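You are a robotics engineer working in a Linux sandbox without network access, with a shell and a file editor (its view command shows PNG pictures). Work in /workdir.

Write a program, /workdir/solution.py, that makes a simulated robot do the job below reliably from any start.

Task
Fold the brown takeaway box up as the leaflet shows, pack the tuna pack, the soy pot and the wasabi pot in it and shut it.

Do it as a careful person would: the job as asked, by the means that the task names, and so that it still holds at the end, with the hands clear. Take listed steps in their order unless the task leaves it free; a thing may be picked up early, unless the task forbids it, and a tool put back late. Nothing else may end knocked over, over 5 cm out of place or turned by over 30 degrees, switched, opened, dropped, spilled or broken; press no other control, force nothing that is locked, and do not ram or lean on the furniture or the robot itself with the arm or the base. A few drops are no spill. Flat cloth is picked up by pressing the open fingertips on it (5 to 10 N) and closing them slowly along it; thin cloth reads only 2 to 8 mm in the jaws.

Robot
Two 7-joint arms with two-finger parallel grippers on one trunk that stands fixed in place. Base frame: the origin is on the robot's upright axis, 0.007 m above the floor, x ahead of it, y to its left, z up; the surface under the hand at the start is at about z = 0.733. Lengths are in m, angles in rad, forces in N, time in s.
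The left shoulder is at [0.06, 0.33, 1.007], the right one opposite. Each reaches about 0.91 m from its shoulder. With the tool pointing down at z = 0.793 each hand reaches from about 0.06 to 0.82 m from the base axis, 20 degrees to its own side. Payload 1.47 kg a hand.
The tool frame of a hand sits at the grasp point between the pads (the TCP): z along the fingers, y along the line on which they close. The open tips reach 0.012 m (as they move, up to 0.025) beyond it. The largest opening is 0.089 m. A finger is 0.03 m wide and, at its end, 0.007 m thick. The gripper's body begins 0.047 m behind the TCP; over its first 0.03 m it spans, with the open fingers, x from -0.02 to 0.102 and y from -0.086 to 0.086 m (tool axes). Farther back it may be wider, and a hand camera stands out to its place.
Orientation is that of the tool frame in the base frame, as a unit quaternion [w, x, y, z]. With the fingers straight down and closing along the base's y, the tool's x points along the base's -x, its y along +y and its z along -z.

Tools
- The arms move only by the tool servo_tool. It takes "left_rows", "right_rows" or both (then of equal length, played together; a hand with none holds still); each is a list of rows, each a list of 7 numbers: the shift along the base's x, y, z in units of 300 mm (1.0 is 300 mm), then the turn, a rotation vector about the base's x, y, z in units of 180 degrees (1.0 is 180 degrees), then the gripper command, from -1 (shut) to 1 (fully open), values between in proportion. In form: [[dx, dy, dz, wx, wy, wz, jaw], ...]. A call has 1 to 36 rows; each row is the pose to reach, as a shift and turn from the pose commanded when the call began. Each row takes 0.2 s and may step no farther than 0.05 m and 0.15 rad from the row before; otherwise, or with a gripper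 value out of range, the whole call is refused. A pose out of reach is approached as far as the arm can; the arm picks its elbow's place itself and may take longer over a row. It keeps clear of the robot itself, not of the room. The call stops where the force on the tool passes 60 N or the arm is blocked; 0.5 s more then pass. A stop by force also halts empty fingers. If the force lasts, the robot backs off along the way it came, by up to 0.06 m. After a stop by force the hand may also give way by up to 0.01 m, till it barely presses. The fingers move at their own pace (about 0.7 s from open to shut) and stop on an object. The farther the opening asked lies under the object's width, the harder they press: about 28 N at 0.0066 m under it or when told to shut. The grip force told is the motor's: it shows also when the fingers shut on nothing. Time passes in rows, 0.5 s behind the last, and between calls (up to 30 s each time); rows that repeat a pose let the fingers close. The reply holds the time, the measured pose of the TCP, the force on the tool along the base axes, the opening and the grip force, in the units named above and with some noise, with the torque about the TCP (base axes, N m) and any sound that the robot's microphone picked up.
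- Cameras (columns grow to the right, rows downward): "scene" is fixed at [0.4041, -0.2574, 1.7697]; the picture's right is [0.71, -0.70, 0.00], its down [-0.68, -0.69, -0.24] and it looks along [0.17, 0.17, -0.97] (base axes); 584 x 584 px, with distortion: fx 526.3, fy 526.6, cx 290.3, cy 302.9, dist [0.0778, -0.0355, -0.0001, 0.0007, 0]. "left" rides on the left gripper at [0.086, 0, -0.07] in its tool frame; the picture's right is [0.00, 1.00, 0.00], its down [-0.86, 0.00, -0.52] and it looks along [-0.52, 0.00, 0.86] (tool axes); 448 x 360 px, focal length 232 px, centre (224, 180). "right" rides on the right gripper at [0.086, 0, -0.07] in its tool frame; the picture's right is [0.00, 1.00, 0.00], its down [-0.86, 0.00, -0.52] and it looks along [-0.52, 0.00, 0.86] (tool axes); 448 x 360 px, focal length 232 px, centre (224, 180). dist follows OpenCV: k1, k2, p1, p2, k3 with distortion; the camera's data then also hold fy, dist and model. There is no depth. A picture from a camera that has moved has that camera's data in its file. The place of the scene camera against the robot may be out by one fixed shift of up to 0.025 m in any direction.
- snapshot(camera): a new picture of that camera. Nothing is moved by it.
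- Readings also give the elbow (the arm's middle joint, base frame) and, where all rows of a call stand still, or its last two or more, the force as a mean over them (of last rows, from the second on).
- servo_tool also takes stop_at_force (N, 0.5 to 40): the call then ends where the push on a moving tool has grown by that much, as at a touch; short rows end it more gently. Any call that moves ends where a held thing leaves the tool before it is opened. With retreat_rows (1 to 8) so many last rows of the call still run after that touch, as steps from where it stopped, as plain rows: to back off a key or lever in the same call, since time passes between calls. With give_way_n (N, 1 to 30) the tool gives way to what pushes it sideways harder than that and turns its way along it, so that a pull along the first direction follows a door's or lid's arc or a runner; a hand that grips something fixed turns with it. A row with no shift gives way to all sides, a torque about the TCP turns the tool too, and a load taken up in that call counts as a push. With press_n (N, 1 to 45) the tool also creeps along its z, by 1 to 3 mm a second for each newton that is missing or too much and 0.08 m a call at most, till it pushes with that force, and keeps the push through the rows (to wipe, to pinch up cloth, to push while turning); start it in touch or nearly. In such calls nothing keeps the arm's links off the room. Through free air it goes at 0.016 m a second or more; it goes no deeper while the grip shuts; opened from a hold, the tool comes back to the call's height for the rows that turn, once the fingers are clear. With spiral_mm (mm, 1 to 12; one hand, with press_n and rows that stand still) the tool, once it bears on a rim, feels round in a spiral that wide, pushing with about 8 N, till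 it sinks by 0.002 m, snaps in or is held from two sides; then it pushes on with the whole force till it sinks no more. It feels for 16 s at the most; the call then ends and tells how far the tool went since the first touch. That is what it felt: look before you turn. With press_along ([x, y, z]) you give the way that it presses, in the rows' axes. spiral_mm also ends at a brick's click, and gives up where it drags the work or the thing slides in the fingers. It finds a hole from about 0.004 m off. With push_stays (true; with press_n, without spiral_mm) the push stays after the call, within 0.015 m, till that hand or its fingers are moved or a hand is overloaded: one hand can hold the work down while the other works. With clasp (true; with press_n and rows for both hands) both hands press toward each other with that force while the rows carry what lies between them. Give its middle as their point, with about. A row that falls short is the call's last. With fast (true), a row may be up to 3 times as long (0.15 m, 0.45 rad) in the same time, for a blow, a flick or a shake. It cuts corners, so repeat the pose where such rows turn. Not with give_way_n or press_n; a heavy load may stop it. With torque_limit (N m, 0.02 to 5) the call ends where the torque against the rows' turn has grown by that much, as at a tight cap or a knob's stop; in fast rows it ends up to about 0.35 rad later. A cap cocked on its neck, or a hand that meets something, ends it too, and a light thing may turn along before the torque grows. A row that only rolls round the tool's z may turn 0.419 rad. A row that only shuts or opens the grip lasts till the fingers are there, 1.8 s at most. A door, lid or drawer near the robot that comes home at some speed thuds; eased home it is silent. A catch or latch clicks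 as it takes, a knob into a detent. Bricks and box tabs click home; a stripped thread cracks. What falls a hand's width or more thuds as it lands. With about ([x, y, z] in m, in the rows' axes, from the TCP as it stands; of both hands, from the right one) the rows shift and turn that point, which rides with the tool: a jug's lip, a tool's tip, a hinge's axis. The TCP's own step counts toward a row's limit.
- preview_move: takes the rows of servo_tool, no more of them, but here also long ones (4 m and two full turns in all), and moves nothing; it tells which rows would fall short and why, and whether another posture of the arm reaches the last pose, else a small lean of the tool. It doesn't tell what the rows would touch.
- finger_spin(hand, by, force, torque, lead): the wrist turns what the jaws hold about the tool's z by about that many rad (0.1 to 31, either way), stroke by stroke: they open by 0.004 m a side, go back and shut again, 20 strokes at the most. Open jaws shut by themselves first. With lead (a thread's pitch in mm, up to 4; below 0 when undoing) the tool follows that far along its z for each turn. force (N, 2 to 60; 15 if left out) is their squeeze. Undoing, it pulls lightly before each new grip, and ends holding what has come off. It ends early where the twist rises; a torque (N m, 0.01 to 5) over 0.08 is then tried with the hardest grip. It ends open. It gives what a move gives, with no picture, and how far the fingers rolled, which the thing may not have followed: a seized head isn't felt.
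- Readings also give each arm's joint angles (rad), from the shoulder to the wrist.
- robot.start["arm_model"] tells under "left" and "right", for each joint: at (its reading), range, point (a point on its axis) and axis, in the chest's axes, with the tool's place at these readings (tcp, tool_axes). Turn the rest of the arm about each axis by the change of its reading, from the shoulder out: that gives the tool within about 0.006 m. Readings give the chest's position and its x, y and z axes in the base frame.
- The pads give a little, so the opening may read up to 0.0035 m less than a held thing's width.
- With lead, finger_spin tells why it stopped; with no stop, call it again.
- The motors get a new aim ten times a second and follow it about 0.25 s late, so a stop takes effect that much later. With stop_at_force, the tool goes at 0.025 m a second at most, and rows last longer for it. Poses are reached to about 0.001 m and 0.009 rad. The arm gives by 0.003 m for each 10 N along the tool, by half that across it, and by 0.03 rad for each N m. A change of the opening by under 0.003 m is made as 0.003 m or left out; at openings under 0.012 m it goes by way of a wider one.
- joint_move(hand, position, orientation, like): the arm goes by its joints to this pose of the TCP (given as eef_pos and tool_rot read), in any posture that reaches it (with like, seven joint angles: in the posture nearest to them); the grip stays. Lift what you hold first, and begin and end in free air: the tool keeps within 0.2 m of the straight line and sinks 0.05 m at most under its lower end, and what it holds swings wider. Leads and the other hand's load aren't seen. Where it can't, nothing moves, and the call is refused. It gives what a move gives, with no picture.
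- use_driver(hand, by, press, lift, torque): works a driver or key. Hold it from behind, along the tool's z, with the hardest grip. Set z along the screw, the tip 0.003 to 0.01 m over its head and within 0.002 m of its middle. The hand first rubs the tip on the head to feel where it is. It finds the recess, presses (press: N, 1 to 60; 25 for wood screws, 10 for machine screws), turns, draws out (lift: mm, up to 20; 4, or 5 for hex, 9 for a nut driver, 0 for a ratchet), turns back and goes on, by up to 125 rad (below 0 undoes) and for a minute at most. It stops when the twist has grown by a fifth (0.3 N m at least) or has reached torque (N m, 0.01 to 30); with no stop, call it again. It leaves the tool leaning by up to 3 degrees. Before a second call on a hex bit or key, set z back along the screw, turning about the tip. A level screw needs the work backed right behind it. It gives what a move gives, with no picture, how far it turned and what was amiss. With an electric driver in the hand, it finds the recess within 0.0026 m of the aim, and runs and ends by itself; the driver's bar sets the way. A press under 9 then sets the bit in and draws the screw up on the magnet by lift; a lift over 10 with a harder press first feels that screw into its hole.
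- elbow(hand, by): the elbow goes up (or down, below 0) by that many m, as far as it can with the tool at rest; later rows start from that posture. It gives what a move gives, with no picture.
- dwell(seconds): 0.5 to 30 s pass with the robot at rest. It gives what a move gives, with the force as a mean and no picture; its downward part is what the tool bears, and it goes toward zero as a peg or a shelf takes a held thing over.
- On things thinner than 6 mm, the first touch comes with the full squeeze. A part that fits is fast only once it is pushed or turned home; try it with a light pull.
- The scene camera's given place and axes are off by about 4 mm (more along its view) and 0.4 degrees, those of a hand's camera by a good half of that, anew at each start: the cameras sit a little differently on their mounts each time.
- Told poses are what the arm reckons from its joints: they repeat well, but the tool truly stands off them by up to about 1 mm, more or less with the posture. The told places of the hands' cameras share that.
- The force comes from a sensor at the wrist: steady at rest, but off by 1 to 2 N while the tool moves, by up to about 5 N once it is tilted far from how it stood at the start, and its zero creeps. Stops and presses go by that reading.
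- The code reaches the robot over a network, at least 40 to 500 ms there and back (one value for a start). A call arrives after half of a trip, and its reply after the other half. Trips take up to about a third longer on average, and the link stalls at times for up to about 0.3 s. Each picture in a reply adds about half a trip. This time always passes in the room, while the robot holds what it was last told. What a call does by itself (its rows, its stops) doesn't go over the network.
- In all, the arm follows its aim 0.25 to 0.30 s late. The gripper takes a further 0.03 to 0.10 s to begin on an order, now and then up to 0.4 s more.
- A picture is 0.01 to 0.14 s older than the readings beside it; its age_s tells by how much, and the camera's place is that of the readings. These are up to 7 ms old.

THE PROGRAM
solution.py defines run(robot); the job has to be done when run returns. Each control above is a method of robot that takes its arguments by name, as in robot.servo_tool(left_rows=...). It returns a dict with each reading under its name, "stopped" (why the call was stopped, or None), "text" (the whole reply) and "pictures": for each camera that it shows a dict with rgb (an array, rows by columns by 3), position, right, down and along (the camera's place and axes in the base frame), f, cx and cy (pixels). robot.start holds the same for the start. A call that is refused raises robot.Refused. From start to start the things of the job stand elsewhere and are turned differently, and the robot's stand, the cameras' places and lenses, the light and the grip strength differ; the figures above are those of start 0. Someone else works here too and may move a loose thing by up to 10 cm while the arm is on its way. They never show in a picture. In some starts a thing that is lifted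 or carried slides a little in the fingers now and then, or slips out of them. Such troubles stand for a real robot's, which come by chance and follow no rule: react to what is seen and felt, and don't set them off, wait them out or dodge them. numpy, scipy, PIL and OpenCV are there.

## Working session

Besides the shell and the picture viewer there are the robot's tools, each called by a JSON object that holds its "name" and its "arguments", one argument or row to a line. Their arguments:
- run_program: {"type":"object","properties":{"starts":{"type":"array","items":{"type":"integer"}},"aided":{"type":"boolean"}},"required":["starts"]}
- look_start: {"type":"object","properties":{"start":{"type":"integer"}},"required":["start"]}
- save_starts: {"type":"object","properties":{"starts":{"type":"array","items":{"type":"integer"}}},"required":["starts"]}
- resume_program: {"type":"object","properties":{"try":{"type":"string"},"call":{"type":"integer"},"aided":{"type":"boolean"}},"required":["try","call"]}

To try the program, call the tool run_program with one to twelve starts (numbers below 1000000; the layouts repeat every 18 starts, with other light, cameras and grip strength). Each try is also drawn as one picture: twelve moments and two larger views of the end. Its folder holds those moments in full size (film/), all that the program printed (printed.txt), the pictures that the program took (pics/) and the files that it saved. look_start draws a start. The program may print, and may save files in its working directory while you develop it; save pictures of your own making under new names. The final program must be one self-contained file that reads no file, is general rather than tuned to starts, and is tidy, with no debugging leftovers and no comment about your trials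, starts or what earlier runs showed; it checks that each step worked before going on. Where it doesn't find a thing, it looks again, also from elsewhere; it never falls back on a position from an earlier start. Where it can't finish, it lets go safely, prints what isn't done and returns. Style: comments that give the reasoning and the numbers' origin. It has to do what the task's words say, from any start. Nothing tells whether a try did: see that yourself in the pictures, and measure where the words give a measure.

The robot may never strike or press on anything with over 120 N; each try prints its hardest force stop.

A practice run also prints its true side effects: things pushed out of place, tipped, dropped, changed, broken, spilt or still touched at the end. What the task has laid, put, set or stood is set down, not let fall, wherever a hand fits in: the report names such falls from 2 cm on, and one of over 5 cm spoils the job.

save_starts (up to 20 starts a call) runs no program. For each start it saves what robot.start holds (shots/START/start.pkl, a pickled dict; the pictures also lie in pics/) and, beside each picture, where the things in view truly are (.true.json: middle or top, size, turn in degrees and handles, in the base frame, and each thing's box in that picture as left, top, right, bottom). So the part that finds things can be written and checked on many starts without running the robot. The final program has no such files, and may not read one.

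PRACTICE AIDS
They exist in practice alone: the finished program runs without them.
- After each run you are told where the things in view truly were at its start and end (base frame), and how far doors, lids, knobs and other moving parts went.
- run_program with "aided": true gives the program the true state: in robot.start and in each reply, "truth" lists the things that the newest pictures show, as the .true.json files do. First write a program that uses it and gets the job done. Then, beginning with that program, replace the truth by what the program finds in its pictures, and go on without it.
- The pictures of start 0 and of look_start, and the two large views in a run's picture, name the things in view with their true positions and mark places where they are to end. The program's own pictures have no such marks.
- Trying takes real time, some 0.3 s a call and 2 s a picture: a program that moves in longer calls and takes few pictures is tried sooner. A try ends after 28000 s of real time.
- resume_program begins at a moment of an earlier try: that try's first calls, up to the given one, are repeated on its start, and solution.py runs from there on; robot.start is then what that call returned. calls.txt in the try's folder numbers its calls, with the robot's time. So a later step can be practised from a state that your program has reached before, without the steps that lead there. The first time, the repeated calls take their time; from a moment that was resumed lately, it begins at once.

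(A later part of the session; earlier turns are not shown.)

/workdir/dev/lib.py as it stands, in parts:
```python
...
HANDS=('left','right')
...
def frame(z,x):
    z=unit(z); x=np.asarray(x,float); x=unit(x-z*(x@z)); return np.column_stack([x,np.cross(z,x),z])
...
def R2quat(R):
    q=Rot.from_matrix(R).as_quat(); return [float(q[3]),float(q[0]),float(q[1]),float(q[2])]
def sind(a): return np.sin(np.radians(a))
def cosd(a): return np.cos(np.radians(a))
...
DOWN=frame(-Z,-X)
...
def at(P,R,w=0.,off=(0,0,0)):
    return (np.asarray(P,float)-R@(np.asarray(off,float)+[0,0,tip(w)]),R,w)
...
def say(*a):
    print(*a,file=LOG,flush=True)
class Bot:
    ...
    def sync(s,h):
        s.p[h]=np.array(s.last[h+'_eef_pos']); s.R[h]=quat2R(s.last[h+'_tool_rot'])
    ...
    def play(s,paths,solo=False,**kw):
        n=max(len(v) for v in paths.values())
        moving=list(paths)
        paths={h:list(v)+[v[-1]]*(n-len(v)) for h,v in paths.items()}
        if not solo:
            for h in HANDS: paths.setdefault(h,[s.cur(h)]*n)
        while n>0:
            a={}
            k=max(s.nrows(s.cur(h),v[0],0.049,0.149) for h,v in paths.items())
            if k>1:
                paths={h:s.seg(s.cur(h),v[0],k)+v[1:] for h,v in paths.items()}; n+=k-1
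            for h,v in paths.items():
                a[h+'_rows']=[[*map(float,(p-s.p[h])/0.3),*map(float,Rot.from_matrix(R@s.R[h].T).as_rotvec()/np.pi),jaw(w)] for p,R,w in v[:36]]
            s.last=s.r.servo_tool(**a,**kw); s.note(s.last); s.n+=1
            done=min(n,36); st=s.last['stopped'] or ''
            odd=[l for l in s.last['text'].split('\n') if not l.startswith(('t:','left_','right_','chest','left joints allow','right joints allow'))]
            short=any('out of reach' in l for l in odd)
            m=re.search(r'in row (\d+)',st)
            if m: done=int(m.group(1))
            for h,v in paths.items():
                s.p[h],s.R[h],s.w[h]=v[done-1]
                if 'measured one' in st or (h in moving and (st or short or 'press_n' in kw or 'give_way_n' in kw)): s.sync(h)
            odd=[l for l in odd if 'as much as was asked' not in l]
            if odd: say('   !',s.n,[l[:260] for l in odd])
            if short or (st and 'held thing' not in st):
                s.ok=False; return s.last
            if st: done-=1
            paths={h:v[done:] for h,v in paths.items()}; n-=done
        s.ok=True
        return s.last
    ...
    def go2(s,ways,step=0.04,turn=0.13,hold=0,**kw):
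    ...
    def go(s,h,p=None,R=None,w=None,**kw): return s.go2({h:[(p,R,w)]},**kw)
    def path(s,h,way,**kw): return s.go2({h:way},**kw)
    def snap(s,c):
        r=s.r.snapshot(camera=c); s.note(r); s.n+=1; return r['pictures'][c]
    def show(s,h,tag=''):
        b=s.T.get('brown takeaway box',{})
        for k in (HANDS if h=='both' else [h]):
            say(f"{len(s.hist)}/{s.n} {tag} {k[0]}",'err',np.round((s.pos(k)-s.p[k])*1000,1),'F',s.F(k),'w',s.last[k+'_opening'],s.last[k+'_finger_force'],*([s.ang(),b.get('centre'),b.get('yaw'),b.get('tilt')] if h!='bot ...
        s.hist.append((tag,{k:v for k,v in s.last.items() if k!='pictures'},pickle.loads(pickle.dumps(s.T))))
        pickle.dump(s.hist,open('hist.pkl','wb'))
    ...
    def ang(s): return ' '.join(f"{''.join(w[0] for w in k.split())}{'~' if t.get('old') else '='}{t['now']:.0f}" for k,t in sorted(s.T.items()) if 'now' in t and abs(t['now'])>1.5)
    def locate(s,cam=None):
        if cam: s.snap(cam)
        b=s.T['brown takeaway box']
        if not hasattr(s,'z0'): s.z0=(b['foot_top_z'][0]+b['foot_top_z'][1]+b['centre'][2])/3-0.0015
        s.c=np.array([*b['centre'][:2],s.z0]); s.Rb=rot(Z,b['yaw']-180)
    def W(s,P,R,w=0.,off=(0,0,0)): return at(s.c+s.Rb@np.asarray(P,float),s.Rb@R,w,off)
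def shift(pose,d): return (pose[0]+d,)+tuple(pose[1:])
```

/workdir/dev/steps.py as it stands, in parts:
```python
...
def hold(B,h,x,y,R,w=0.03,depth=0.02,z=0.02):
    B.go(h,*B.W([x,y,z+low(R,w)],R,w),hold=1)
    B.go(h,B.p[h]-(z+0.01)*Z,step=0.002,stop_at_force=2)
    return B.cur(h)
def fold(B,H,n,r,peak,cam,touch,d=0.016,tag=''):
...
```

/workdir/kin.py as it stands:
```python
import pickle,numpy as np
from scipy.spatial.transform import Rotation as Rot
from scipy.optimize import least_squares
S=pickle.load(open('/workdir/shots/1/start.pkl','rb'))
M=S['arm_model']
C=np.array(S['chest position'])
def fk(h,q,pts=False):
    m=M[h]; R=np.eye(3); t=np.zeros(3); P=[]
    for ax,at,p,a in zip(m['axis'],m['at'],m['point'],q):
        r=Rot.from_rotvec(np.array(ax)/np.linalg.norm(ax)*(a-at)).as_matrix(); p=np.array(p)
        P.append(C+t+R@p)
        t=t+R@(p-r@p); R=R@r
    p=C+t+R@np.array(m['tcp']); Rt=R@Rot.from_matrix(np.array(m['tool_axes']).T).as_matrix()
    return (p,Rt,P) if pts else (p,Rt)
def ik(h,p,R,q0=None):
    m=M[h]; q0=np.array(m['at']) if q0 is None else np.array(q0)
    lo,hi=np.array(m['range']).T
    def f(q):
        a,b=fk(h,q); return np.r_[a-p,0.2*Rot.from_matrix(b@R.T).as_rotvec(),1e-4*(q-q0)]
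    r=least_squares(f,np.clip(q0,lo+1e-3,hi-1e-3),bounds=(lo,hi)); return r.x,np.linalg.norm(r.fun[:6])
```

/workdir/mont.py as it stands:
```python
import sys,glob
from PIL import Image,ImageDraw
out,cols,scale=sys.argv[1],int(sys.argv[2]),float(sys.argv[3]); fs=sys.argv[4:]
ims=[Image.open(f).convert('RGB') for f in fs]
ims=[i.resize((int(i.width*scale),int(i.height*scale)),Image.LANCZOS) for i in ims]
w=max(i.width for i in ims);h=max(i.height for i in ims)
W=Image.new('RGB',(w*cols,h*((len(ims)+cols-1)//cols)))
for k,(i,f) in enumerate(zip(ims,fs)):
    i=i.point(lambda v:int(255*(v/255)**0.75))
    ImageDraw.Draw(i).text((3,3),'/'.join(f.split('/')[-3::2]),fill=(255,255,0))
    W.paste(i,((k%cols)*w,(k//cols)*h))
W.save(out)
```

```bash
cd /workdir && cat > t_ik.py <<'EOF'
from kin import *
exec(open('dev/lib.py').read().split("LOG=")[0])
print(M['right']['at'],M['right']['axis'])
for h in HANDS:
    for q in ([0,0.3,0,0.8,0,0.5,0],[0.5,0.3,0,0.8,0,0.5,1]):
        p,R,P=fk(h,q,True); print(h,q,p,R.T.round(2).tolist(),P[3],P[4])
RL45=frame([0,-sind(45),-cosd(45)],-Y)
q0=[0.5,0.6,0,1.5,0,0.5,0]
for h,P,R in [('left',[0.55,-0.22,0.74],RL45),('left',[0.45,-0.22,0.74],RL45),('left',[0.5,-0.35,0.74],RL45),('left',[0.5,-0.02,0.74],frame(-Z,X)),('left',[0.5,-0.02,0.74],DOWN),('left',[0.5,0.2,0.74],DOWN),
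   ('right',[0.36,-0.35,0.74],frame(-Z,-Y)),('right',[0.64,-0.22,0.74],frame(-Z,-Y)),('right',[0.5,-0.5,0.74],DOWN),('right',[0.5,-0.5,0.74],frame(-Z,X))]:
    q,e=ik(h,at(P,R,0.03)[0],R,q0); print(h,P,R[:,0].round(1),q.round(2),round(e,4),fk(h,q,True)[2][3].round(2))
EOF
python3 t_ik.py; python3 - <<'EOF'
import pickle
for i in range(18):
    S=pickle.load(open(f'/workdir/shots/{i}/start.pkl','rb'))
    print(i,S['left_eef_pos'],S['left_joint angles'],S['right_eef_pos'],S['right_joint angles'])
EOF
```

```text
[1.00566, -0.18361, -0.50684, 2.13855, -0.09721, 1.16501, -2.59635] [[0.0, 0.0, 1.0], [-0.8445, 0.5356, 0.0], [-0.0978, -0.1542, 0.9832], [-0.4828, 0.8713, 0.0886], [0.7864, 0.4758, -0.394], [-0.5179, 0.8555, -0.0005], [0.001, 0.0, -1.0]]
left [0, 0.3, 0, 0.8, 0, 0.5, 0] [0.7157 0.33   1.5644] [[0.03, -0.0, 1.0], [-0.0, -1.0, -0.0], [1.0, -0.0, -0.03]] [0.1968 0.3301 1.2714] [0.4668 0.3301 1.4958]
left [0.5, 0.3, 0, 0.8, 0, 0.5, 1] [0.6354 0.0156 1.5645] [[0.42, 0.73, 0.54], [-0.24, -0.49, 0.84], [0.88, -0.48, -0.03]] [0.18   0.2645 1.2714] [0.417  0.1351 1.4958]
right [0, 0.3, 0, 0.8, 0, 0.5, 0] [ 0.7157 -0.3299  1.5646] [[0.03, -0.0, 1.0], [0.0, -1.0, -0.0], [1.0, 0.0, -0.03]] [ 0.1967 -0.3298  1.2714] [ 0.4668 -0.3299  1.4959]
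right [0.5, 0.3, 0, 0.8, 0, 0.5, 1] [ 0.6354 -0.0155  1.5646] [[0.42, -0.73, 0.54], [0.24, -0.49, -0.84], [0.88, 0.48, -0.03]] [ 0.18   -0.2643  1.2714] [ 0.417  -0.1348  1.4959]
left [0.55, -0.22, 0.74] [-0.  -0.7  0.7] [ 0.07  1.21  0.86  1.53 -0.24  0.25 -1.02] 0.0 [0.34 0.27 1.08]
left [0.45, -0.22, 0.74] [-0.  -0.7  0.7] [ 0.06  1.08  0.83  1.88 -0.49 -0.01 -0.68] 0.0 [0.33 0.28 1.11]
left [0.5, -0.35, 0.74] [-0.  -0.7  0.7] [ 0.49  1.29  0.72  1.16 -0.13  0.28 -0.9 ] 0.0 [0.3  0.16 1.05]
left [0.5, -0.02, 0.74] [1. 0. 0.] [ 0.74  0.59 -0.08  1.85  0.07  0.71  0.63] 0.0 [0.21 0.19 1.22]
left [0.5, -0.02, 0.74] [-1.  0.  0.] [ 0.21  0.66  0.52  1.83 -0.46  0.77 -2.17] 0.0 [0.27 0.26 1.21]
left [0.5, 0.2, 0.74] [-1.  0.  0.] [-0.22  0.37  0.49  2.28 -0.33  0.56 -2.62] 0.0 [0.21 0.34 1.26]
right [0.36, -0.35, 0.74] [ 0. -1.  0.] [ 0.07 -0.08 -0.15  2.85 -0.03  0.37  1.53] 0.0 [ 0.09 -0.34  1.3 ]
right [0.64, -0.22, 0.74] [ 0. -1.  0.] [ 0.54  0.71 -0.41  1.7   0.37  0.8   1.53] 0.0 [ 0.27 -0.23  1.2 ]
right [0.5, -0.5, 0.74] [-1.  0.  0.] [-1.21  0.53  0.83  2.2  -0.65  0.67 -3.05] 0.0 [ 0.16 -0.48  1.24]
right [0.5, -0.5, 0.74] [1. 0. 0.] [-0.09  0.37 -0.27  2.23  0.18  0.56 -0.5 ] 0.0 [ 0.21 -0.36  1.26]
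0 [0.4294, 0.1726, 1.0373] [1.281, -0.374, -0.747, 2.101, -0.26, 1.328, -2.51] [0.4131, -0.2089, 1.0718] [1.573, -0.691, -0.881, 2.065, -0.515, 1.562, -2.314]
1 [0.4392, 0.3044, 1.029] [1.475, -0.85, -0.998, 2.145, -0.682, 1.553, -2.45] [0.4412, -0.1394, 0.9927] [1.005, -0.183, -0.506, 2.138, -0.098, 1.164, -2.597]
2 [0.4291, 0.175, 1.0111] [1.283, -0.375, -0.771, 2.173, -0.271, 1.253, -2.505] [0.4236, -0.1868, 1.0819] [1.639, -0.614, -0.925, 1.99, -0.478, 1.555, -2.32]
3 [0.4456, 0.1249, 1.059] [0.792, -0.15, -0.279, 1.934, -0.042, 1.354, -2.616] [0.4293, -0.1732, 1.0468] [1.15, -0.34, -0.639, 2.08, -0.206, 1.342, -2.557]
4 [0.3872, 0.0578, 1.0718] [0.632, -0.182, 0.056, 1.936, 0.01, 1.388, -2.457] [0.384, -0.2581, 1.0821] [1.197, -0.698, -0.668, 2.154, -0.408, 1.571, -2.491]
5 [0.4166, 0.2015, 1.0439] [1.248, -0.483, -0.73, 2.149, -0.321, 1.377, -2.499] [0.4341, -0.1586, 1.0189] [1.159, -0.284, -0.651, 2.121, -0.18, 1.257, -2.559]
6 [0.4979, 0.1926, 0.9695] [0.218, -0.035, 0.086, 2.075, 0.002, 1.101, -2.84] [0.4464, -0.1223, 1.0387] [0.757, -0.141, -0.246, 1.983, -0.035, 1.295, -2.618]
7 [0.4443, 0.13, 1.0485] [0.826, -0.166, -0.316, 1.977, -0.054, 1.321, -2.616] [0.3992, -0.2342, 1.0706] [1.121, -0.567, -0.634, 2.145, -0.325, 1.477, -2.543]
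8 [0.3683, 0.1331, 1.0824] [0.77, -0.386, -0.161, 2.086, -0.061, 1.438, -2.513] [0.4201, -0.194, 1.0778] [1.618, -0.639, -0.909, 2.016, -0.49, 1.557, -2.316]
9 [0.4371, 0.1519, 1.059] [0.866, -0.229, -0.375, 2.0, -0.086, 1.356, -2.625] [0.3738, -0.1161, 1.0864] [0.93, -0.347, -0.272, 2.033, -0.093, 1.445, -2.456]
10 [0.4357, 0.1571, 1.0155] [0.681, -0.222, -0.227, 2.129, -0.052, 1.227, -2.667] [0.4154, -0.2044, 1.0793] [1.588, -0.674, -0.885, 2.035, -0.504, 1.573, -2.316]
11 [0.4489, 0.6692, 0.9912] [-0.48, 0.145, -0.255, 1.801, 0.038, 1.203, 2.396] [0.4328, -0.1644, 1.0198] [1.157, -0.305, -0.654, 2.133, -0.194, 1.26, -2.557]
12 [0.3761, 0.2695, 1.0786] [0.815, -0.607, -0.449, 2.203, -0.25, 1.503, -2.684] [0.4509, -0.1039, 1.0022] [0.461, -0.082, 0.061, 2.03, 0.005, 1.194, -2.621]
13 [0.4313, 0.1693, 1.0418] [0.902, -0.281, -0.433, 2.086, -0.12, 1.312, -2.625] [0.4294, -0.1726, 1.0497] [1.15, -0.34, -0.637, 2.073, -0.204, 1.349, -2.557]
14 [0.4632, 0.2657, 0.9972] [1.576, -0.712, -1.124, 2.15, -0.646, 1.389, -2.44] [0.4476, -0.1169, 0.9918] [0.606, -0.106, -0.099, 2.087, -0.009, 1.161, -2.63]
15 [0.4265, 0.1784, 1.0323] [1.274, -0.396, -0.747, 2.129, -0.274, 1.321, -2.505] [0.5424, -0.3089, 0.9806] [1.815, -0.604, -1.497, 1.923, -0.625, 1.321, -2.632]
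16 [0.4608, 0.269, 0.9749] [1.552, -0.705, -1.15, 2.208, -0.654, 1.325, -2.447] [0.4382, -0.1483, 0.9955] [1.166, -0.237, -0.661, 2.154, -0.157, 1.182, -2.564]
17 [0.452, 0.6657, 0.985] [-0.396, 0.15, -0.335, 1.815, 0.054, 1.185, 2.393] [0.4069, -0.22, 1.0596] [1.133, -0.517, -0.642, 2.15, -0.307, 1.426, -2.543]
```

```bash
cd /workdir && python3 - <<'EOF'
s=open('dev/lib.py').read()
s=s.replace("    def locate(s,cam=None):","""    def jm(s,h,p,R,w=None):
        sg=1 if h=='right' else -1
        az=np.arctan2(p[1]+sg*0.33,p[0]-0.06); rel=(np.arctan2(R[1,0],R[0,0])-az+np.pi)%(2*np.pi)-np.pi
        s.last=s.r.joint_move(hand=h,position=list(map(float,p)),orientation=R2quat(R),like=[float(sg*az),0.2,0,1.9,0,1.0,float(-sg*rel)]); s.n+=1
        s.sync(h); say('jm',h,s.last[h+'_joint angles'],s.last['stopped'],s.last['t'])
    def locate(s,cam=None):""")
s=s.replace("""                s.ok=False; return s.last""","""                s.ok=False
                if short: say({h:s.last[h+'_joint angles'] for h in HANDS}); raise SystemError('short')
                return s.last""")
open('dev/lib.py','w').write(s)
EOF
cat >> dev/steps.py <<'EOF'
def ready(B):
    B.jm('right',[0.45,-0.33,1.0],frame(-Z,-Y)); B.jm('left',[0.42,0.1,1.0],frame(-Z,X-Y))
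def J(B): say({h:B.last[h+'_joint angles'] for h in HANDS})
EOF
cat > dev/e5.py <<'EOF'
def run(robot):
    B=Bot(robot); B.locate(); ready(B)
    RR=frame(-Z,-Y)
    B.go2({'left':[B.W([0.03,-0.1,0.15],RL45,0.03)],'right':[B.W([-0.13,-0.25,0.15],RR,0.03)]}); J(B)
    t=hold(B,'left',0.06,-0.205,RL45); J(B)
    fold(B,(-0.082,-0.22),-X,0.042,176,-Y,t,tag='near wing'); J(B)
    B.snap('right')
    B.go2({'left':[shift(t,0.03*Z),B.W([0,-0.15,0.04],RL45,0.03)],'right':[B.W([-0.1,-0.3,0.1],RR,0.03),B.W([0,-0.37,0.1],frame(-Z,X),0.03)]}); B.locate()
    t=hold(B,'left',0.0,-0.19,RL45)
    fold(B,(0,-0.3155),-Y,0.0425,176,X,t,tag='flap'); J(B)
    B.snap('right');B.snap('scene');B.show('right')
EOF
cat dev/lib.py dev/steps.py dev/e5.py > solution.py
```

```text
(no output)
```

{"name": "run_program", "arguments": {
  "starts": [1],
  "aided": true
}}

```text
start 1: the program ran to its end; ended at 69 s after 28 calls; force stops 0; side effects: takeaway lid is still touched; picture: runs/017_start1/film.png
truly, at the start (base frame, m): brown takeaway box middle [0.523, -0.13, 0.746], turned 177.0 degrees; tuna pack middle [0.501, 0.191, 0.758], turned 39.0 degrees; brown takeaway box inside top [0.523, -0.132, 0.747], turned 177.0 degrees; soy pot middle [0.457, 0.244, 0.759], turned 39.0 degrees; wasabi pot middle [0.412, 0.3, 0.759], turned 39.0 degrees; grinder nut middle [0.415, 0.442, 0.911], turned -87.0 degrees; grinder head middle [0.415, 0.442, 0.88], turned -87.0 degrees; brown takeaway box right side middle [0.411, -0.125, 0.746], turned to 0.0 degrees (shut 90.0, open 0.0); grinder barrel middle [0.415, 0.442, 0.816], turned -87.0 degrees; brown takeaway box right back ear middle [0.406, -0.241, 0.746], turned to 0.1 degrees (shut 90.0, open 0.0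); brown takeaway box back wall middle [0.518, -0.247, 0.746], turned to 0.0 degrees (shut 90.0, open 0.0); brown takeaway box right front ear middle [0.417, -0.007, 0.746], turned to -0.0 degrees (shut 90.0, open 0.0); order tray middle [0.457, 0.244, 0.748], turned 39.0 degrees; brown takeaway box front wall middle [0.529, -0.013, 0.746], turned to 0.1 degrees (shut 90.0, open 0.0); grinder foot middle [0.415, 0.442, 0.828], turned -87.0 degrees; brown takeaway box wall top middle [0.531, 0.016, 0.746], turned to 0.0 degrees (shut 90.0, open 0.0)
truly, at the end (base frame, m): brown takeaway box middle [0.528, -0.129, 0.746], turned 178.0 degrees; tuna pack middle [0.501, 0.191, 0.758], turned 39.0 degrees; soy pot middle [0.457, 0.244, 0.759], turned 39.0 degrees; wasabi pot middle [0.412, 0.3, 0.759], turned 39.0 degrees; brown takeaway box lid middle [0.52, -0.358, 0.746], turned to 0.0 degrees (shut 90.0, open 0.0); brown takeaway box back wall middle [0.524, -0.246, 0.746], turned to -0.0 degrees (shut 90.0, open 0.0); brown takeaway box lid flap middle [0.516, -0.454, 0.765], turned to 61.6 degrees (shut 90.0, open 0.0); brown takeaway box left lid wing middle [0.622, -0.365, 0.746], turned to 0.1 degrees (shut 90.0, open 0.0); brown takeaway box right lid wing middle [0.418, -0.358, 0.746], turned to 0.1 degrees (shut 90.0, open 0.0); brown takeaway box left back ear middle [0.636, -0.249, 0.746], turned to 0.1 degrees (shut 90.0, open 0.0); brown takeaway box right back ear middle [0.412, -0.242, 0.746], turned to 0.1 degrees (shut 90.0, open 0.0); brown takeaway box left side middle [0.64, -0.133, 0.746], turned to 0.0 degrees (shut 90.0, open 0.0); brown takeaway box right side middle [0.416, -0.125, 0.746], turned to 0.0 degrees (shut 90.0, open 0.0); brown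 takeaway box front wall middle [0.532, -0.012, 0.746], turned to 0.1 degrees (shut 90.0, open 0.0); press leaflet middle [0.826, -0.391, 0.877], turned -87.0 degrees; brown takeaway box left front ear middle [0.644, -0.015, 0.746], turned to 0.0 degrees (shut 90.0, open 0.0)
truly, parts that move: brown takeaway box right side turns from 90 (shut) to 0 (open) degrees: 0 at the start, 0 to 0 on the way, 0 at the end; brown takeaway box right back ear turns from 90 (shut) to 0 (open) degrees: 0.1 at the start, 0.1 to 0.1 on the way, 0.1 at the end; brown takeaway box back wall turns from 90 (shut) to 0 (open) degrees: 0 at the start, 0 to 0 on the way, -0 at the end; brown takeaway box right front ear turns from 90 (shut) to 0 (open) degrees: -0 at the start, -0 to -0 on the way, 0 at the end; brown takeaway box front wall turns from 90 (shut) to 0 (open) degrees: 0.1 at the start, 0.1 to 0.1 on the way, 0.1 at the end; brown takeaway box wall top turns from 90 (shut) to 0 (open) degrees: 0 at the start, 0 to 0 on the way, 0 at the end; brown takeaway box right lid wing turns from 90 (shut) to 0 (open) degrees: 0 at the start, 0 to 0.1 on the way, 0.1 at the end; brown takeaway box lid turns from 90 (shut) to 0 (open) degrees: -0 at the start, -0 to -0 on the way, 0 at the end
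```

```bash
cd /workdir && ./L
```

```text
runs/017_start1
jm right [-0.017, -0.29, 0.012, 2.243, 0.009, 1.189, 1.562] None 5.6
jm left [0.585, -0.161, -0.017, 2.121, -0.002, 1.18, -0.215] None 9.1
{'left': [0.49, 0.703, 0.316, 1.459, 0.731, 0.637, -1.463], 'right': [-0.082, -0.45, -0.042, 2.616, -0.033, 0.972, 1.522]}
{'left': [0.723, 1.41, 0.251, 0.592, 0.557, 0.714, -1.274], 'right': [-0.082, -0.452, -0.042, 2.618, -0.033, 0.974, 1.522]}
dz 0.0012189588061616297
0/8 near wing push l err [ 7.3 -1.5 19. ] F [ 3.5 -0.7 18.9] w 0.0296 2.6
0/8 near wing push r err [-8.3  0.  -0.8] F [-14.7   0.    8.9] w 0.0323 7.9  [0.527, -0.13, 0.746] 177.0 0
1/9 near wing 30 l err [ 7.9 -1.8 19. ] F [ 4.2 -1.1 18.3] w 0.0296 2.5
1/9 near wing 30 r err [ 0.3 -0.5 -0.1] F [-0.3  0.2 -0.2] w 0.03 0.1  [0.528, -0.13, 0.746] 178.0 0
2/10 near wing 90 l err [ 2.8 -1.8 19.2] F [-4.4  5.3 21.3] w 0.0296 1.6
2/10 near wing 90 r err [-0.4 -0.1  0.1] F [-0.4  0.1 -0.1] w 0.03 0.0  [0.528, -0.13, 0.746] 178.0 0
3/11 near wing peak l err [ 2.8 -1.8 19.1] F [-4.5  5.2 21.3] w 0.0296 2.4
3/11 near wing peak r err [-0.1 -0.4  0.4] F [-0.1  0.3 -0.1] w 0.03 0.1  [0.528, -0.13, 0.746] 178.0 0
4/12 near wing rest l err [ 1.2 -2.4 19. ] F [-7.1  5.  21.9] w 0.0304 4.5
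4/12 near wing rest r err [-0.2  0.   0.4] F [-0.1  0.  -0.2] w 0.03 0.1  [0.528, -0.131, 0.746] 178.0 0
{'left': [0.71, 1.401, 0.276, 0.618, 0.564, 0.698, -1.3], 'right': [-0.066, -0.291, 0.026, 2.754, 0.014, 0.538, 1.573]}
   ! 15 ['stopped in row 4 (left hand): the held thing left the tool; the commanded pose is now the measured one']
dz 0.0012189588061616297
5/21 flap push l err [ 5.6  1.1 19.3] F [-3.2 10.2 23.4] w 0.03 2.7
5/21 flap push r err [ -0.7 -13.8   2. ] F [ -2.8 -17.9   1. ] w 0.0332 9.0 lf=3 [0.528, -0.13, 0.746] 178.0 0
6/22 flap 30 l err [ 5.6  1.  19.3] F [-3.1  9.8 23.2] w 0.03 2.7
6/22 flap 30 r err [ -0.7 -10.4   3.9] F [ -4.  -13.4   5.8] w 0.0323 6.6 lf=36 [0.528, -0.13, 0.746] 178.0 0
7/23 flap 90 l err [ 3.9 -5.9 19.1] F [ 1.2 -3.2 19.1] w 0.0288 0.5
7/23 flap 90 r err [ 0.7 -7.7  9. ] F [-7.6 -7.9 16.2] w 0.0315 4.5 lf=74 [0.528, -0.129, 0.746] 178.0 0
8/24 flap peak l err [ 3.8 -5.8 19.1] F [ 0.6 -3.6 19.4] w 0.0288 0.6
8/24 flap peak r err [1.9 0.6 2.8] F [0.8 1.2 3.5] w 0.0315 0.1 lf=150 [0.528, -0.129, 0.746] 178.0 0
9/25 flap rest l err [ 3.4 -7.8 19.1] F [ 1.9 -7.3 18.5] w 0.0288 0.7
9/25 flap rest r err [ 0.5 -0.3 -0.3] F [-0.1  0.2 -0.1] w 0.03 0.0 lf=62 [0.528, -0.129, 0.746] 178.0 0
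{'left': [0.625, 1.126, 0.412, 1.185, 0.665, 0.377, -1.47], 'right': [-0.204, 0.209, -0.138, 2.133, 0.22, 0.86, -0.452]}
10/28  r err [ 0.5 -0.1 -0.7] F [-0.1  0.1  0. ] w 0.03 0.0 lf=62 [0.528, -0.129, 0.746] 178.0 0
```

View /workdir/runs/017_start1/film.png

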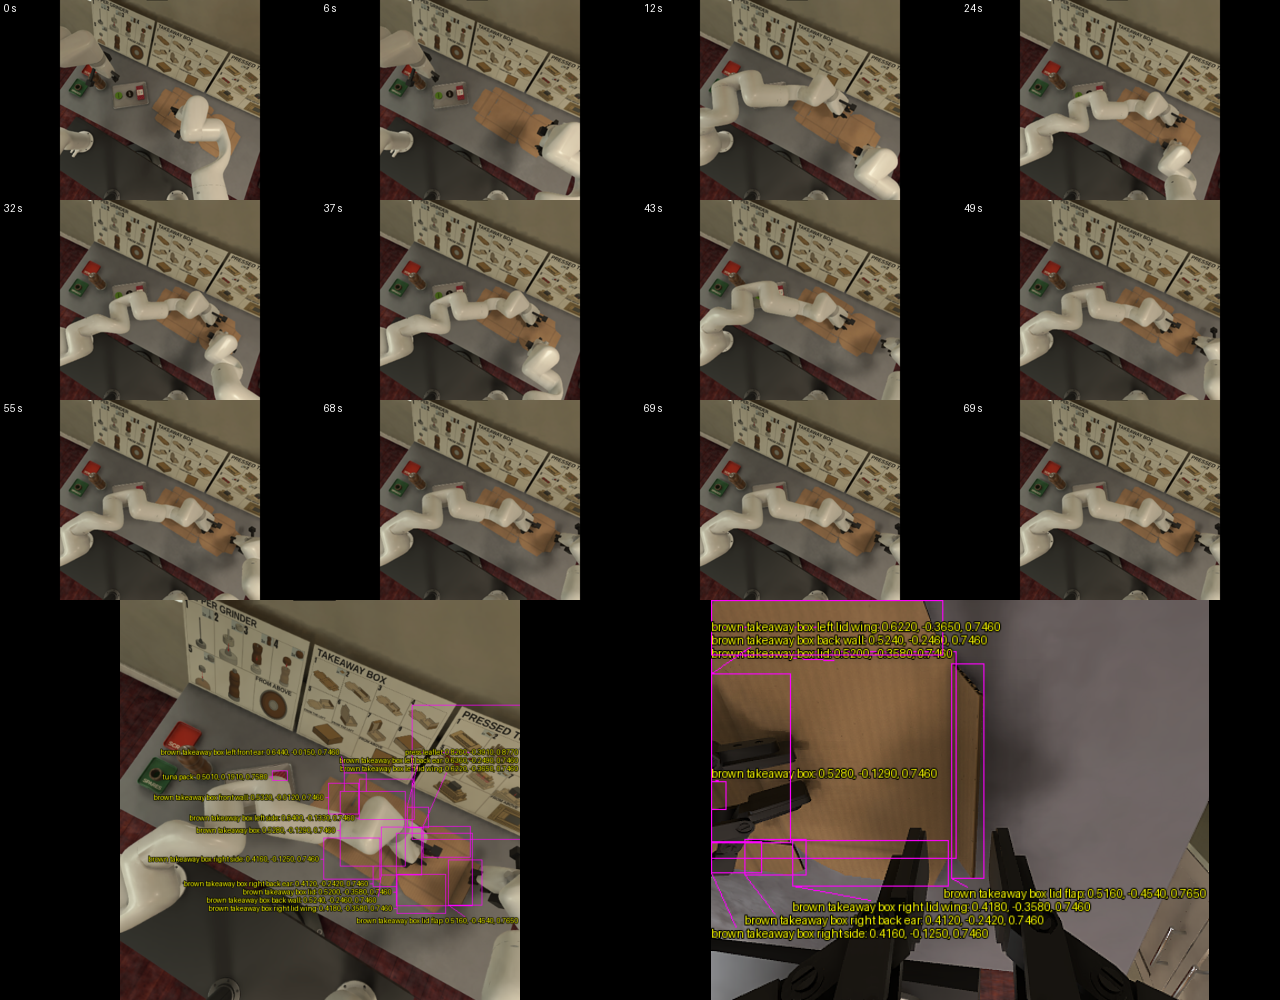

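```bash
cd /workdir && ls runs/017_start1/pics runs/017_start1/film; python3 - <<'EOF'
import pickle
H=pickle.load(open('runs/017_start1/hist.pkl','rb'))
for tag,r,T in H[5:10]:
    print(tag,r['right_eef_pos'],r['right_tool_rot'],r['right_ft_torque'],T['lid flap'])
EOF
```

```text
runs/017_start1/film:
00_0s.png
01_6s.png
02_12s.png
03_24s.png
04_32s.png
05_37s.png
06_43s.png
07_49s.png
08_55s.png
09_68s.png
10_69s.png
11_69s.png

runs/017_start1/pics:
000_left.json
000_left.png
000_right.json
000_right.png
000_scene.json
000_scene.png
019_right.json
019_right.png
038_right.json
038_right.png
039_scene.json
039_scene.png
flap push [0.5158, -0.4742, 0.7744] [-0.061, 0.998, -0.025, 0.002] [-0.47, 0.1, 0.14] {'name': 'brown takeaway box lid flap', 'centre': [0.515, -0.467, 0.747], 'handles': [[0.514, -0.481, 0.748]], 'moves': 'turns', 'axis': [-1.0, 0.04, 0.0], 'pivot': [0.516, -0.446, 0.746], 'now': 2.9, 'shut_open': [90.0, 0.0]}
flap 30 [0.5159, -0.4659, 0.7975] [-0.062, 0.998, -0.024, 0.002] [-0.45, 0.14, 0.02] {'name': 'brown takeaway box lid flap', 'centre': [0.515, -0.463, 0.759], 'handles': [[0.515, -0.474, 0.767]], 'moves': 'turns', 'axis': [-1.0, 0.04, 0.0], 'pivot': [0.516, -0.446, 0.746], 'now': 36.5, 'shut_open': [90.0, 0.0]}
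flap 90 [0.518, -0.4432, 0.8135] [-0.063, 0.998, -0.022, 0.002] [-0.45, 0.27, -0.08] {'name': 'brown takeaway box lid flap', 'centre': [0.517, -0.451, 0.766], 'handles': [[0.516, -0.455, 0.78]], 'moves': 'turns', 'axis': [-1.0, 0.03, 0.0], 'pivot': [0.517, -0.445, 0.746], 'now': 73.5, 'shut_open': [90.0, 0.0]}
flap peak [0.5203, -0.403, 0.7803] [-0.071, 0.997, -0.015, 0.004] [-0.03, -0.01, 0.02] {'name': 'brown takeaway box lid flap', 'centre': [0.517, -0.426, 0.757], 'handles': [[0.518, -0.414, 0.763]], 'moves': 'turns', 'axis': [-1.0, 0.03, 0.0], 'pivot': [0.517, -0.445, 0.746], 'now': 150.1, 'shut_open': [90.0, 0.0]}
flap rest [0.5168, -0.4642, 0.8027] [-0.072, 0.997, -0.017, 0.0] [-0.04, -0.02, 0.01] {'name': 'brown takeaway box lid flap', 'centre': [0.516, -0.455, 0.765], 'handles': [[0.516, -0.461, 0.777]], 'moves': 'turns', 'axis': [-1.0, 0.03, 0.0], 'pivot': [0.517, -0.445, 0.746], 'now': 61.6, 'shut_open': [90.0, 0.0]}
```

```bash
cd /workdir && cut -c1-100 runs/017_start1/calls.txt | tail -12; cat > dev/e6.py <<'EOF'
def run(robot):
    B=Bot(robot); B.snap('right'); B.snap('left'); B.show('both')
    for i in range(8):
        B.go('right',B.p['right']+0.003*Z,hold=2); B.show('right')
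    B.snap('right')
    for i in range(10):
        B.go('right',B.p['right']-0.003*Z,hold=2); B.show('right')
    B.snap('right')
EOF
cat dev/lib.py dev/steps.py dev/e6.py > solution.py
```

```text
17 44.2 s servo_tool
18 46.9 s servo_tool
19 48.9 s servo_tool
20 51.4 s servo_tool
21 55.2 s servo_tool
22 57.6 s servo_tool
23 59.6 s servo_tool
24 62.8 s servo_tool
25 66.2 s servo_tool
26 68.2 s servo_tool
27 68.5 s snapshot
28 68.9 s snapshot
```

{"name": "resume_program", "arguments": {
  "try": "017_start1",
  "call": 24,
  "aided": true
}}

```text
start 1: the program ran to its end; ended at 91 s after 22 calls; force stops 0; side effects: takeaway lid is still touched; takeaway flap is still touched; picture: runs/018_start1/film.png
truly, at the start (base frame, m): brown takeaway box middle [0.523, -0.13, 0.746], turned 177.0 degrees; tuna pack middle [0.501, 0.191, 0.758], turned 39.0 degrees; brown takeaway box inside top [0.523, -0.132, 0.747], turned 177.0 degrees; soy pot middle [0.457, 0.244, 0.759], turned 39.0 degrees; wasabi pot middle [0.412, 0.3, 0.759], turned 39.0 degrees; grinder nut middle [0.415, 0.442, 0.911], turned -87.0 degrees; grinder head middle [0.415, 0.442, 0.88], turned -87.0 degrees; brown takeaway box right side middle [0.411, -0.125, 0.746], turned to 0.0 degrees (shut 90.0, open 0.0); grinder barrel middle [0.415, 0.442, 0.816], turned -87.0 degrees; brown takeaway box right back ear middle [0.406, -0.241, 0.746], turned to 0.1 degrees (shut 90.0, open 0.0); brown takeaway box back wall middle [0.518, -0.247, 0.746], turned to 0.0 degrees (shut 90.0, open 0.0); brown takeaway box right front ear middle [0.417, -0.007, 0.746], turned to -0.0 degrees (shut 90.0, open 0.0); order tray middle [0.457, 0.244, 0.748], turned 39.0 degrees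; brown takeaway box front wall middle [0.529, -0.013, 0.746], turned to 0.1 degrees (shut 90.0, open 0.0); grinder foot middle [0.415, 0.442, 0.828], turned -87.0 degrees; brown takeaway box wall top middle [0.531, 0.016, 0.746], turned to 0.0 degrees (shut 90.0, open 0.0)
truly, at the end (base frame, m): brown takeaway box middle [0.528, -0.129, 0.746], turned 178.0 degrees; tuna pack middle [0.501, 0.191, 0.758], turned 39.0 degrees; brown takeaway box lid flap middle [0.517, -0.425, 0.754], turned to 158.1 degrees (shut 90.0, open 0.0); brown takeaway box lid middle [0.52, -0.358, 0.746], turned to 0.0 degrees (shut 90.0, open 0.0); brown takeaway box back wall middle [0.524, -0.246, 0.746], turned to -0.0 degrees (shut 90.0, open 0.0); brown takeaway box left lid wing middle [0.622, -0.365, 0.746], turned to 0.1 degrees (shut 90.0, open 0.0); brown takeaway box right lid wing middle [0.418, -0.358, 0.746], turned to 0.1 degrees (shut 90.0, open 0.0); brown takeaway box left back ear middle [0.636, -0.25, 0.746], turned to 0.0 degrees (shut 90.0, open 0.0); brown takeaway box right back ear middle [0.412, -0.242, 0.746], turned to 0.0 degrees (shut 90.0, open 0.0); brown takeaway box left side middle [0.64, -0.133, 0.746], turned to 0.0 degrees (shut 90.0, open 0.0); brown takeaway box right side middle [0.416, -0.125, 0.746], turned to -0.0 degrees (shut 90.0, open 0.0); brown takeaway box front wall middle [0.532, -0.012, 0.746], turned to 0.1 degrees (shut 90.0, open 0.0); press leaflet middle [0.826, -0.391, 0.877], turned -87.0 degrees; brown takeaway box left front ear middle [0.644, -0.016, 0.746], turned to 0.0 degrees (shut 90.0, open 0.0); brown takeaway box right front ear middle [0.42, -0.008, 0.746], turned to 0.0 degrees (shut 90.0, open 0.0); brown takeaway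 box wall top middle [0.533, 0.017, 0.746], turned to 0.0 degrees (shut 90.0, open 0.0)
truly, parts that move: brown takeaway box right side turns from 90 (shut) to 0 (open) degrees: 0 at the start, 0 to 0 on the way, -0 at the end; brown takeaway box right back ear turns from 90 (shut) to 0 (open) degrees: 0.1 at the start, 0 to 0.1 on the way, 0 at the end; brown takeaway box back wall turns from 90 (shut) to 0 (open) degrees: 0 at the start, 0 to 0 on the way, -0 at the end; brown takeaway box right front ear turns from 90 (shut) to 0 (open) degrees: -0 at the start, -0 to -0 on the way, 0 at the end; brown takeaway box front wall turns from 90 (shut) to 0 (open) degrees: 0.1 at the start, 0.1 to 0.1 on the way, 0.1 at the end; brown takeaway box wall top turns from 90 (shut) to 0 (open) degrees: 0 at the start, 0 to 0 on the way, 0 at the end; brown takeaway box right lid wing turns from 90 (shut) to 0 (open) degrees: 0 at the start, 0 to 0.1 on the way, 0.1 at the end; brown takeaway box lid turns from 90 (shut) to 0 (open) degrees: -0 at the start, -0 to -0 on the way, 0 at the end
```

```bash
cd /workdir && ./L; d=$(ls -d runs/* | tail -1); python3 mont.py v/m.png 2 1.6 $(ls $d/pics/*.png | tail -4)
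```

```text
runs/018_start1
0/2  l err [0. 0. 0.] F [ 0.6 -3.6 19.4] w 0.0288 0.3
0/2  r err [0. 0. 0.] F [0.8 1.2 3.5] w 0.0315 0.0 lf=150 [0.528, -0.129, 0.746] 178.0 0
1/3  r err [-0.7 -0.4 -1.2] F [0.2 1.3 3.1] w 0.0328 0.0 lf=147 [0.528, -0.129, 0.746] 178.0 0
2/4  r err [-0.7  0.1 -1.5] F [0.9 1.4 2.8] w 0.0323 0.1 lf=145 [0.528, -0.129, 0.746] 178.0 0
3/5  r err [-0.5 -0.2 -0.9] F [0.6 1.3 2.7] w 0.0323 0.1 lf=141 [0.528, -0.129, 0.746] 178.0 0
4/6  r err [-0.7 -0.2 -1.2] F [0.9 1.2 2.6] w 0.0323 0.1 lf=139 [0.528, -0.129, 0.746] 178.0 0
5/7  r err [-1.  -0.8 -1.6] F [0.5 1.2 2.8] w 0.0319 0.1 lf=135 [0.528, -0.129, 0.746] 178.0 0
6/8  r err [-1.  -0.5 -2.2] F [0.4 1.1 2.5] w 0.0319 0.0 lf=132 [0.528, -0.129, 0.746] 178.0 0
7/9  r err [-1.1 -1.  -1.8] F [-0.2  1.   2.5] w 0.0315 0.1 lf=127 [0.528, -0.129, 0.746] 178.0 0
8/10  r err [-1.2 -0.8 -1.9] F [-0.1  0.9  2.6] w 0.0315 0.0 lf=123 [0.528, -0.129, 0.746] 178.0 0
9/12  r err [-1.2 -0.7 -0.7] F [-0.4  0.9  3.4] w 0.0315 0.0 lf=126 [0.528, -0.129, 0.746] 178.0 0
10/13  r err [-0.9 -0.6 -1.4] F [0.1 1.1 3.2] w 0.0319 0.1 lf=131 [0.528, -0.129, 0.746] 178.0 0
11/14  r err [-1.  -0.6 -0.4] F [1.3 0.9 3.3] w 0.0319 0.0 lf=133 [0.528, -0.129, 0.746] 178.0 0
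12/15  r err [-0.8 -0.3 -0.8] F [-0.3  1.   3.2] w 0.0323 0.2 lf=137 [0.528, -0.129, 0.746] 178.0 0
13/16  r err [-1.1 -0.7 -1.1] F [-0.6  1.2  3.1] w 0.0323 0.1 lf=140 [0.528, -0.129, 0.746] 178.0 0
14/17  r err [-0.9 -0.6 -0.9] F [0.2 1.8 3.2] w 0.0328 0.1 lf=142 [0.528, -0.129, 0.746] 178.0 0
15/18  r err [-0.9  0.  -1.3] F [-0.2  1.6  3.4] w 0.0328 0.1 lf=147 [0.528, -0.129, 0.746] 178.0 0
16/19  r err [-0.9 -0.8 -0.4] F [0.3 1.5 3.4] w 0.0328 0.0 lf=149 [0.528, -0.129, 0.746] 178.0 0
17/20  r err [-1.1 -0.3 -0.2] F [0.7 1.7 3.3] w 0.0328 0.0 lf=153 [0.528, -0.129, 0.746] 178.0 0
18/21  r err [-1.   0.1 -0.7] F [-0.4  1.8  3.1] w 0.0328 0.1 lf=158 [0.528, -0.129, 0.746] 178.0 0
```

View /workdir/v/m.png

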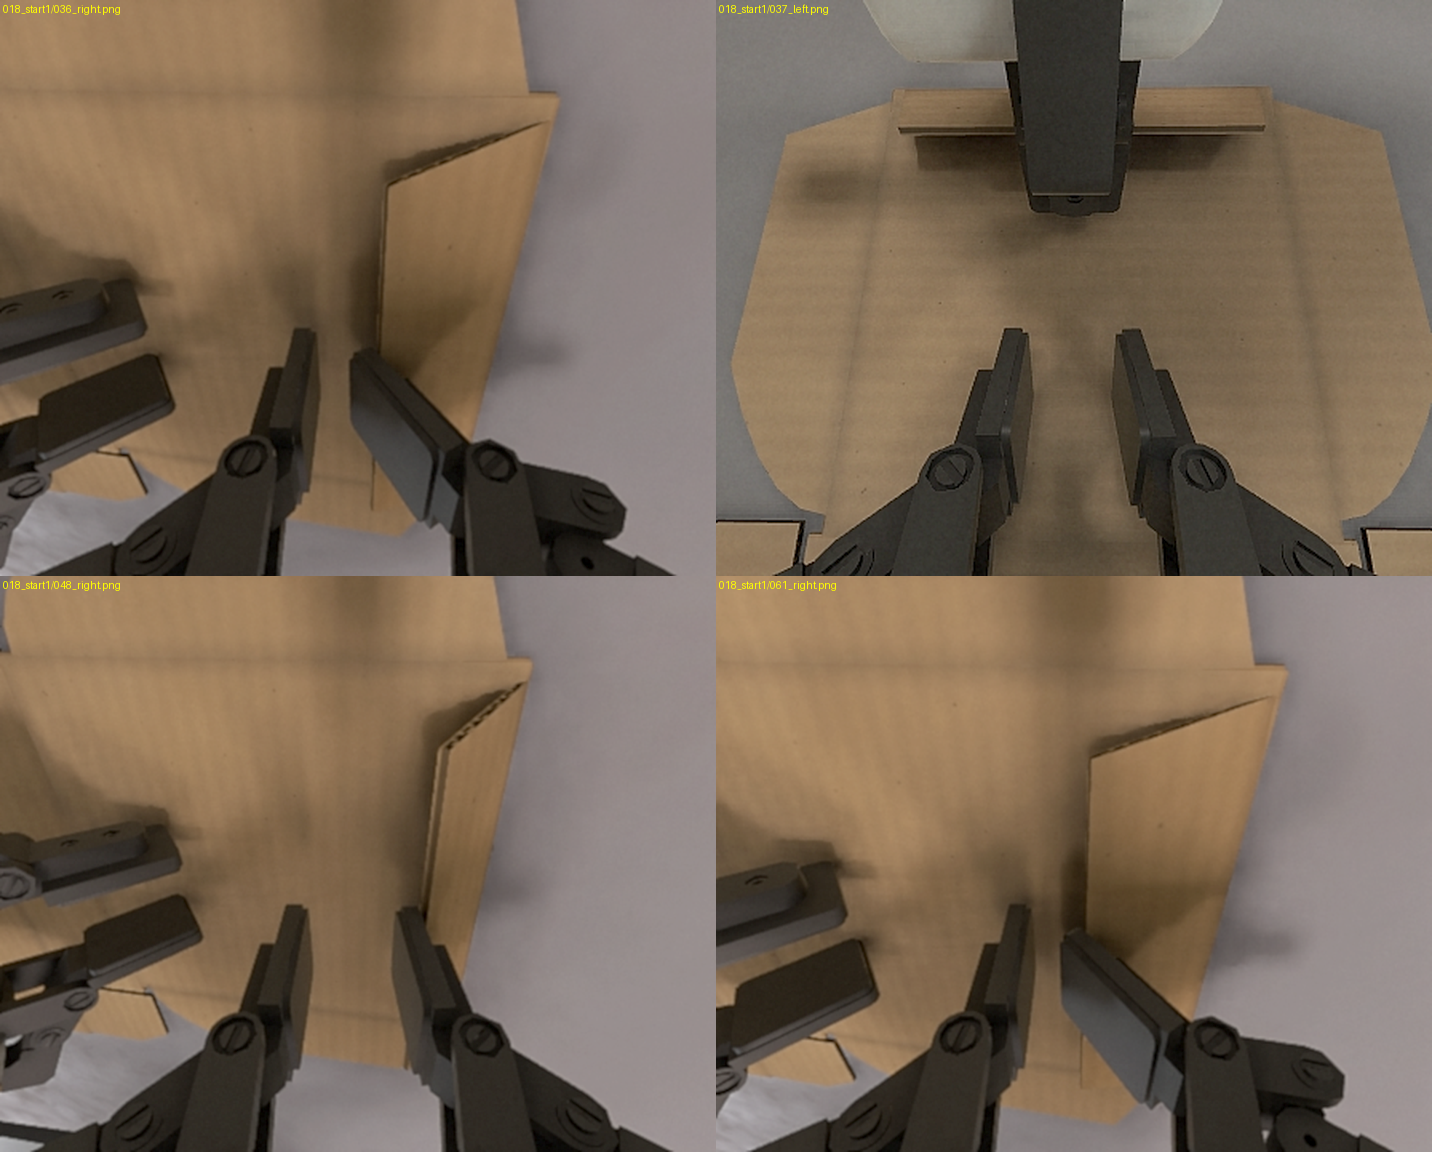

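```bash
cd /workdir && cat > dev/e6.py <<'EOF'
def run(robot):
    B=Bot(robot); B.locate('right')
    B.go('left',B.p['left']-0.012*Z)
    R=frame(-Z,X); H=np.array([0,-0.3155,0]); n=-Y; r=0.0425; q=0.03
    def P(s,z): return B.W(H+n*(s+0.007)+Z*z,R,0.)
    def O(a): return P(q*cosd(a)+0.0015*sind(a),0.0015+q*sind(a)-0.0015*cosd(a))
    B.path('right',[P(0.04,0.08),O(30)])
    for peak,t in [(120,0),(150,0),(150,0),(165,0),(165,10),(180,0),(190,0),(190,0),(190,10),(200,30)]:
        aa=np.linspace(40,peak,12)
        B.path('right',[O(a) for a in aa],step=0.008,hold=2); B.show('right',f'peak {peak} {t}')
        if t: B.go('right',hold=t*5); B.show('right','held')
        B.path('right',[O(a) for a in aa[::-1]],step=0.012,hold=2); B.show('right','     rest')
    B.go('right',hold=100); B.show('right','     later')
EOF
cat dev/lib.py dev/steps.py dev/e6.py > solution.py
```

```text
(no output)
```

{"name": "resume_program", "arguments": {
  "try": "017_start1",
  "call": 26,
  "aided": true
}}

```text
start 1: the program ran to its end; ended at 225 s after 35 calls; force stops 0; side effects: takeaway lid is still touched; picture: runs/019_start1/film.png
truly, at the start (base frame, m): brown takeaway box middle [0.523, -0.13, 0.746], turned 177.0 degrees; tuna pack middle [0.501, 0.191, 0.758], turned 39.0 degrees; brown takeaway box inside top [0.523, -0.132, 0.747], turned 177.0 degrees; soy pot middle [0.457, 0.244, 0.759], turned 39.0 degrees; wasabi pot middle [0.412, 0.3, 0.759], turned 39.0 degrees; grinder nut middle [0.415, 0.442, 0.911], turned -87.0 degrees; grinder head middle [0.415, 0.442, 0.88], turned -87.0 degrees; brown takeaway box right side middle [0.411, -0.125, 0.746], turned to 0.0 degrees (shut 90.0, open 0.0); grinder barrel middle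 [0.415, 0.442, 0.816], turned -87.0 degrees; brown takeaway box right back ear middle [0.406, -0.241, 0.746], turned to 0.1 degrees (shut 90.0, open 0.0); brown takeaway box back wall middle [0.518, -0.247, 0.746], turned to 0.0 degrees (shut 90.0, open 0.0); brown takeaway box right front ear middle [0.417, -0.007, 0.746], turned to -0.0 degrees (shut 90.0, open 0.0); order tray middle [0.457, 0.244, 0.748], turned 39.0 degrees; brown takeaway box front wall middle [0.529, -0.013, 0.746], turned to 0.1 degrees (shut 90.0, open 0.0); grinder foot middle [0.415, 0.442, 0.828], turned -87.0 degrees; brown takeaway box wall top middle [0.531, 0.016, 0.746], turned to 0.0 degrees (shut 90.0, open 0.0)
truly, at the end (base frame, m): brown takeaway box middle [0.528, -0.129, 0.746], turned 178.0 degrees; tuna pack middle [0.501, 0.191, 0.758], turned 39.0 degrees; brown takeaway box lid flap middle [0.518, -0.439, 0.766], turned to 103.7 degrees (shut 90.0, open 0.0); brown takeaway box lid middle [0.52, -0.358, 0.746], turned to 0.0 degrees (shut 90.0, open 0.0); brown takeaway box back wall middle [0.524, -0.246, 0.746], turned to -0.0 degrees (shut 90.0, open 0.0); brown takeaway box left lid wing middle [0.622, -0.365, 0.746], turned to 0.2 degrees (shut 90.0, open 0.0); brown takeaway box right lid wing middle [0.418, -0.358, 0.746], turned to 0.2 degrees (shut 90.0, open 0.0); brown takeaway box left back ear middle [0.636, -0.249, 0.746], turned to 0.0 degrees (shut 90.0, open 0.0); brown takeaway box right back ear middle [0.412, -0.242, 0.746], turned to 0.0 degrees (shut 90.0, open 0.0); brown takeaway box left side middle [0.64, -0.133, 0.746], turned to 0.0 degrees (shut 90.0, open 0.0); brown takeaway box right side middle [0.416, -0.125, 0.746], turned to -0.0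 degrees (shut 90.0, open 0.0); brown takeaway box front wall middle [0.532, -0.012, 0.746], turned to 0.1 degrees (shut 90.0, open 0.0); press leaflet middle [0.826, -0.391, 0.877], turned -87.0 degrees; brown takeaway box left front ear middle [0.644, -0.015, 0.746], turned to 0.0 degrees (shut 90.0, open 0.0); brown takeaway box right front ear middle [0.42, -0.008, 0.746], turned to 0.0 degrees (shut 90.0, open 0.0); brown takeaway box wall top middle [0.533, 0.017, 0.746], turned to -0.0 degrees (shut 90.0, open 0.0)
truly, parts that move: brown takeaway box right side turns from 90 (shut) to 0 (open) degrees: 0 at the start, 0 to 0 on the way, -0 at the end; brown takeaway box right back ear turns from 90 (shut) to 0 (open) degrees: 0.1 at the start, 0 to 0.1 on the way, 0 at the end; brown takeaway box back wall turns from 90 (shut) to 0 (open) degrees: 0 at the start, 0 to 0 on the way, -0 at the end; brown takeaway box right front ear turns from 90 (shut) to 0 (open) degrees: -0 at the start, -0 to -0 on the way, 0 at the end; brown takeaway box front wall turns from 90 (shut) to 0 (open) degrees: 0.1 at the start, 0.1 to 0.1 on the way, 0.1 at the end; brown takeaway box wall top turns from 90 (shut) to 0 (open) degrees: 0 at the start, 0 to 0 on the way, -0 at the end; brown takeaway box lid flap turns from 90 (shut) to 0 (open) degrees: 150.1 at the start, 61.6 to 172 on the way, 103.7 at the end; brown takeaway box lid turns from 90 (shut) to 0 (open) degrees: 0 at the start, 0 to 0 on the way, 0 at the end
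```

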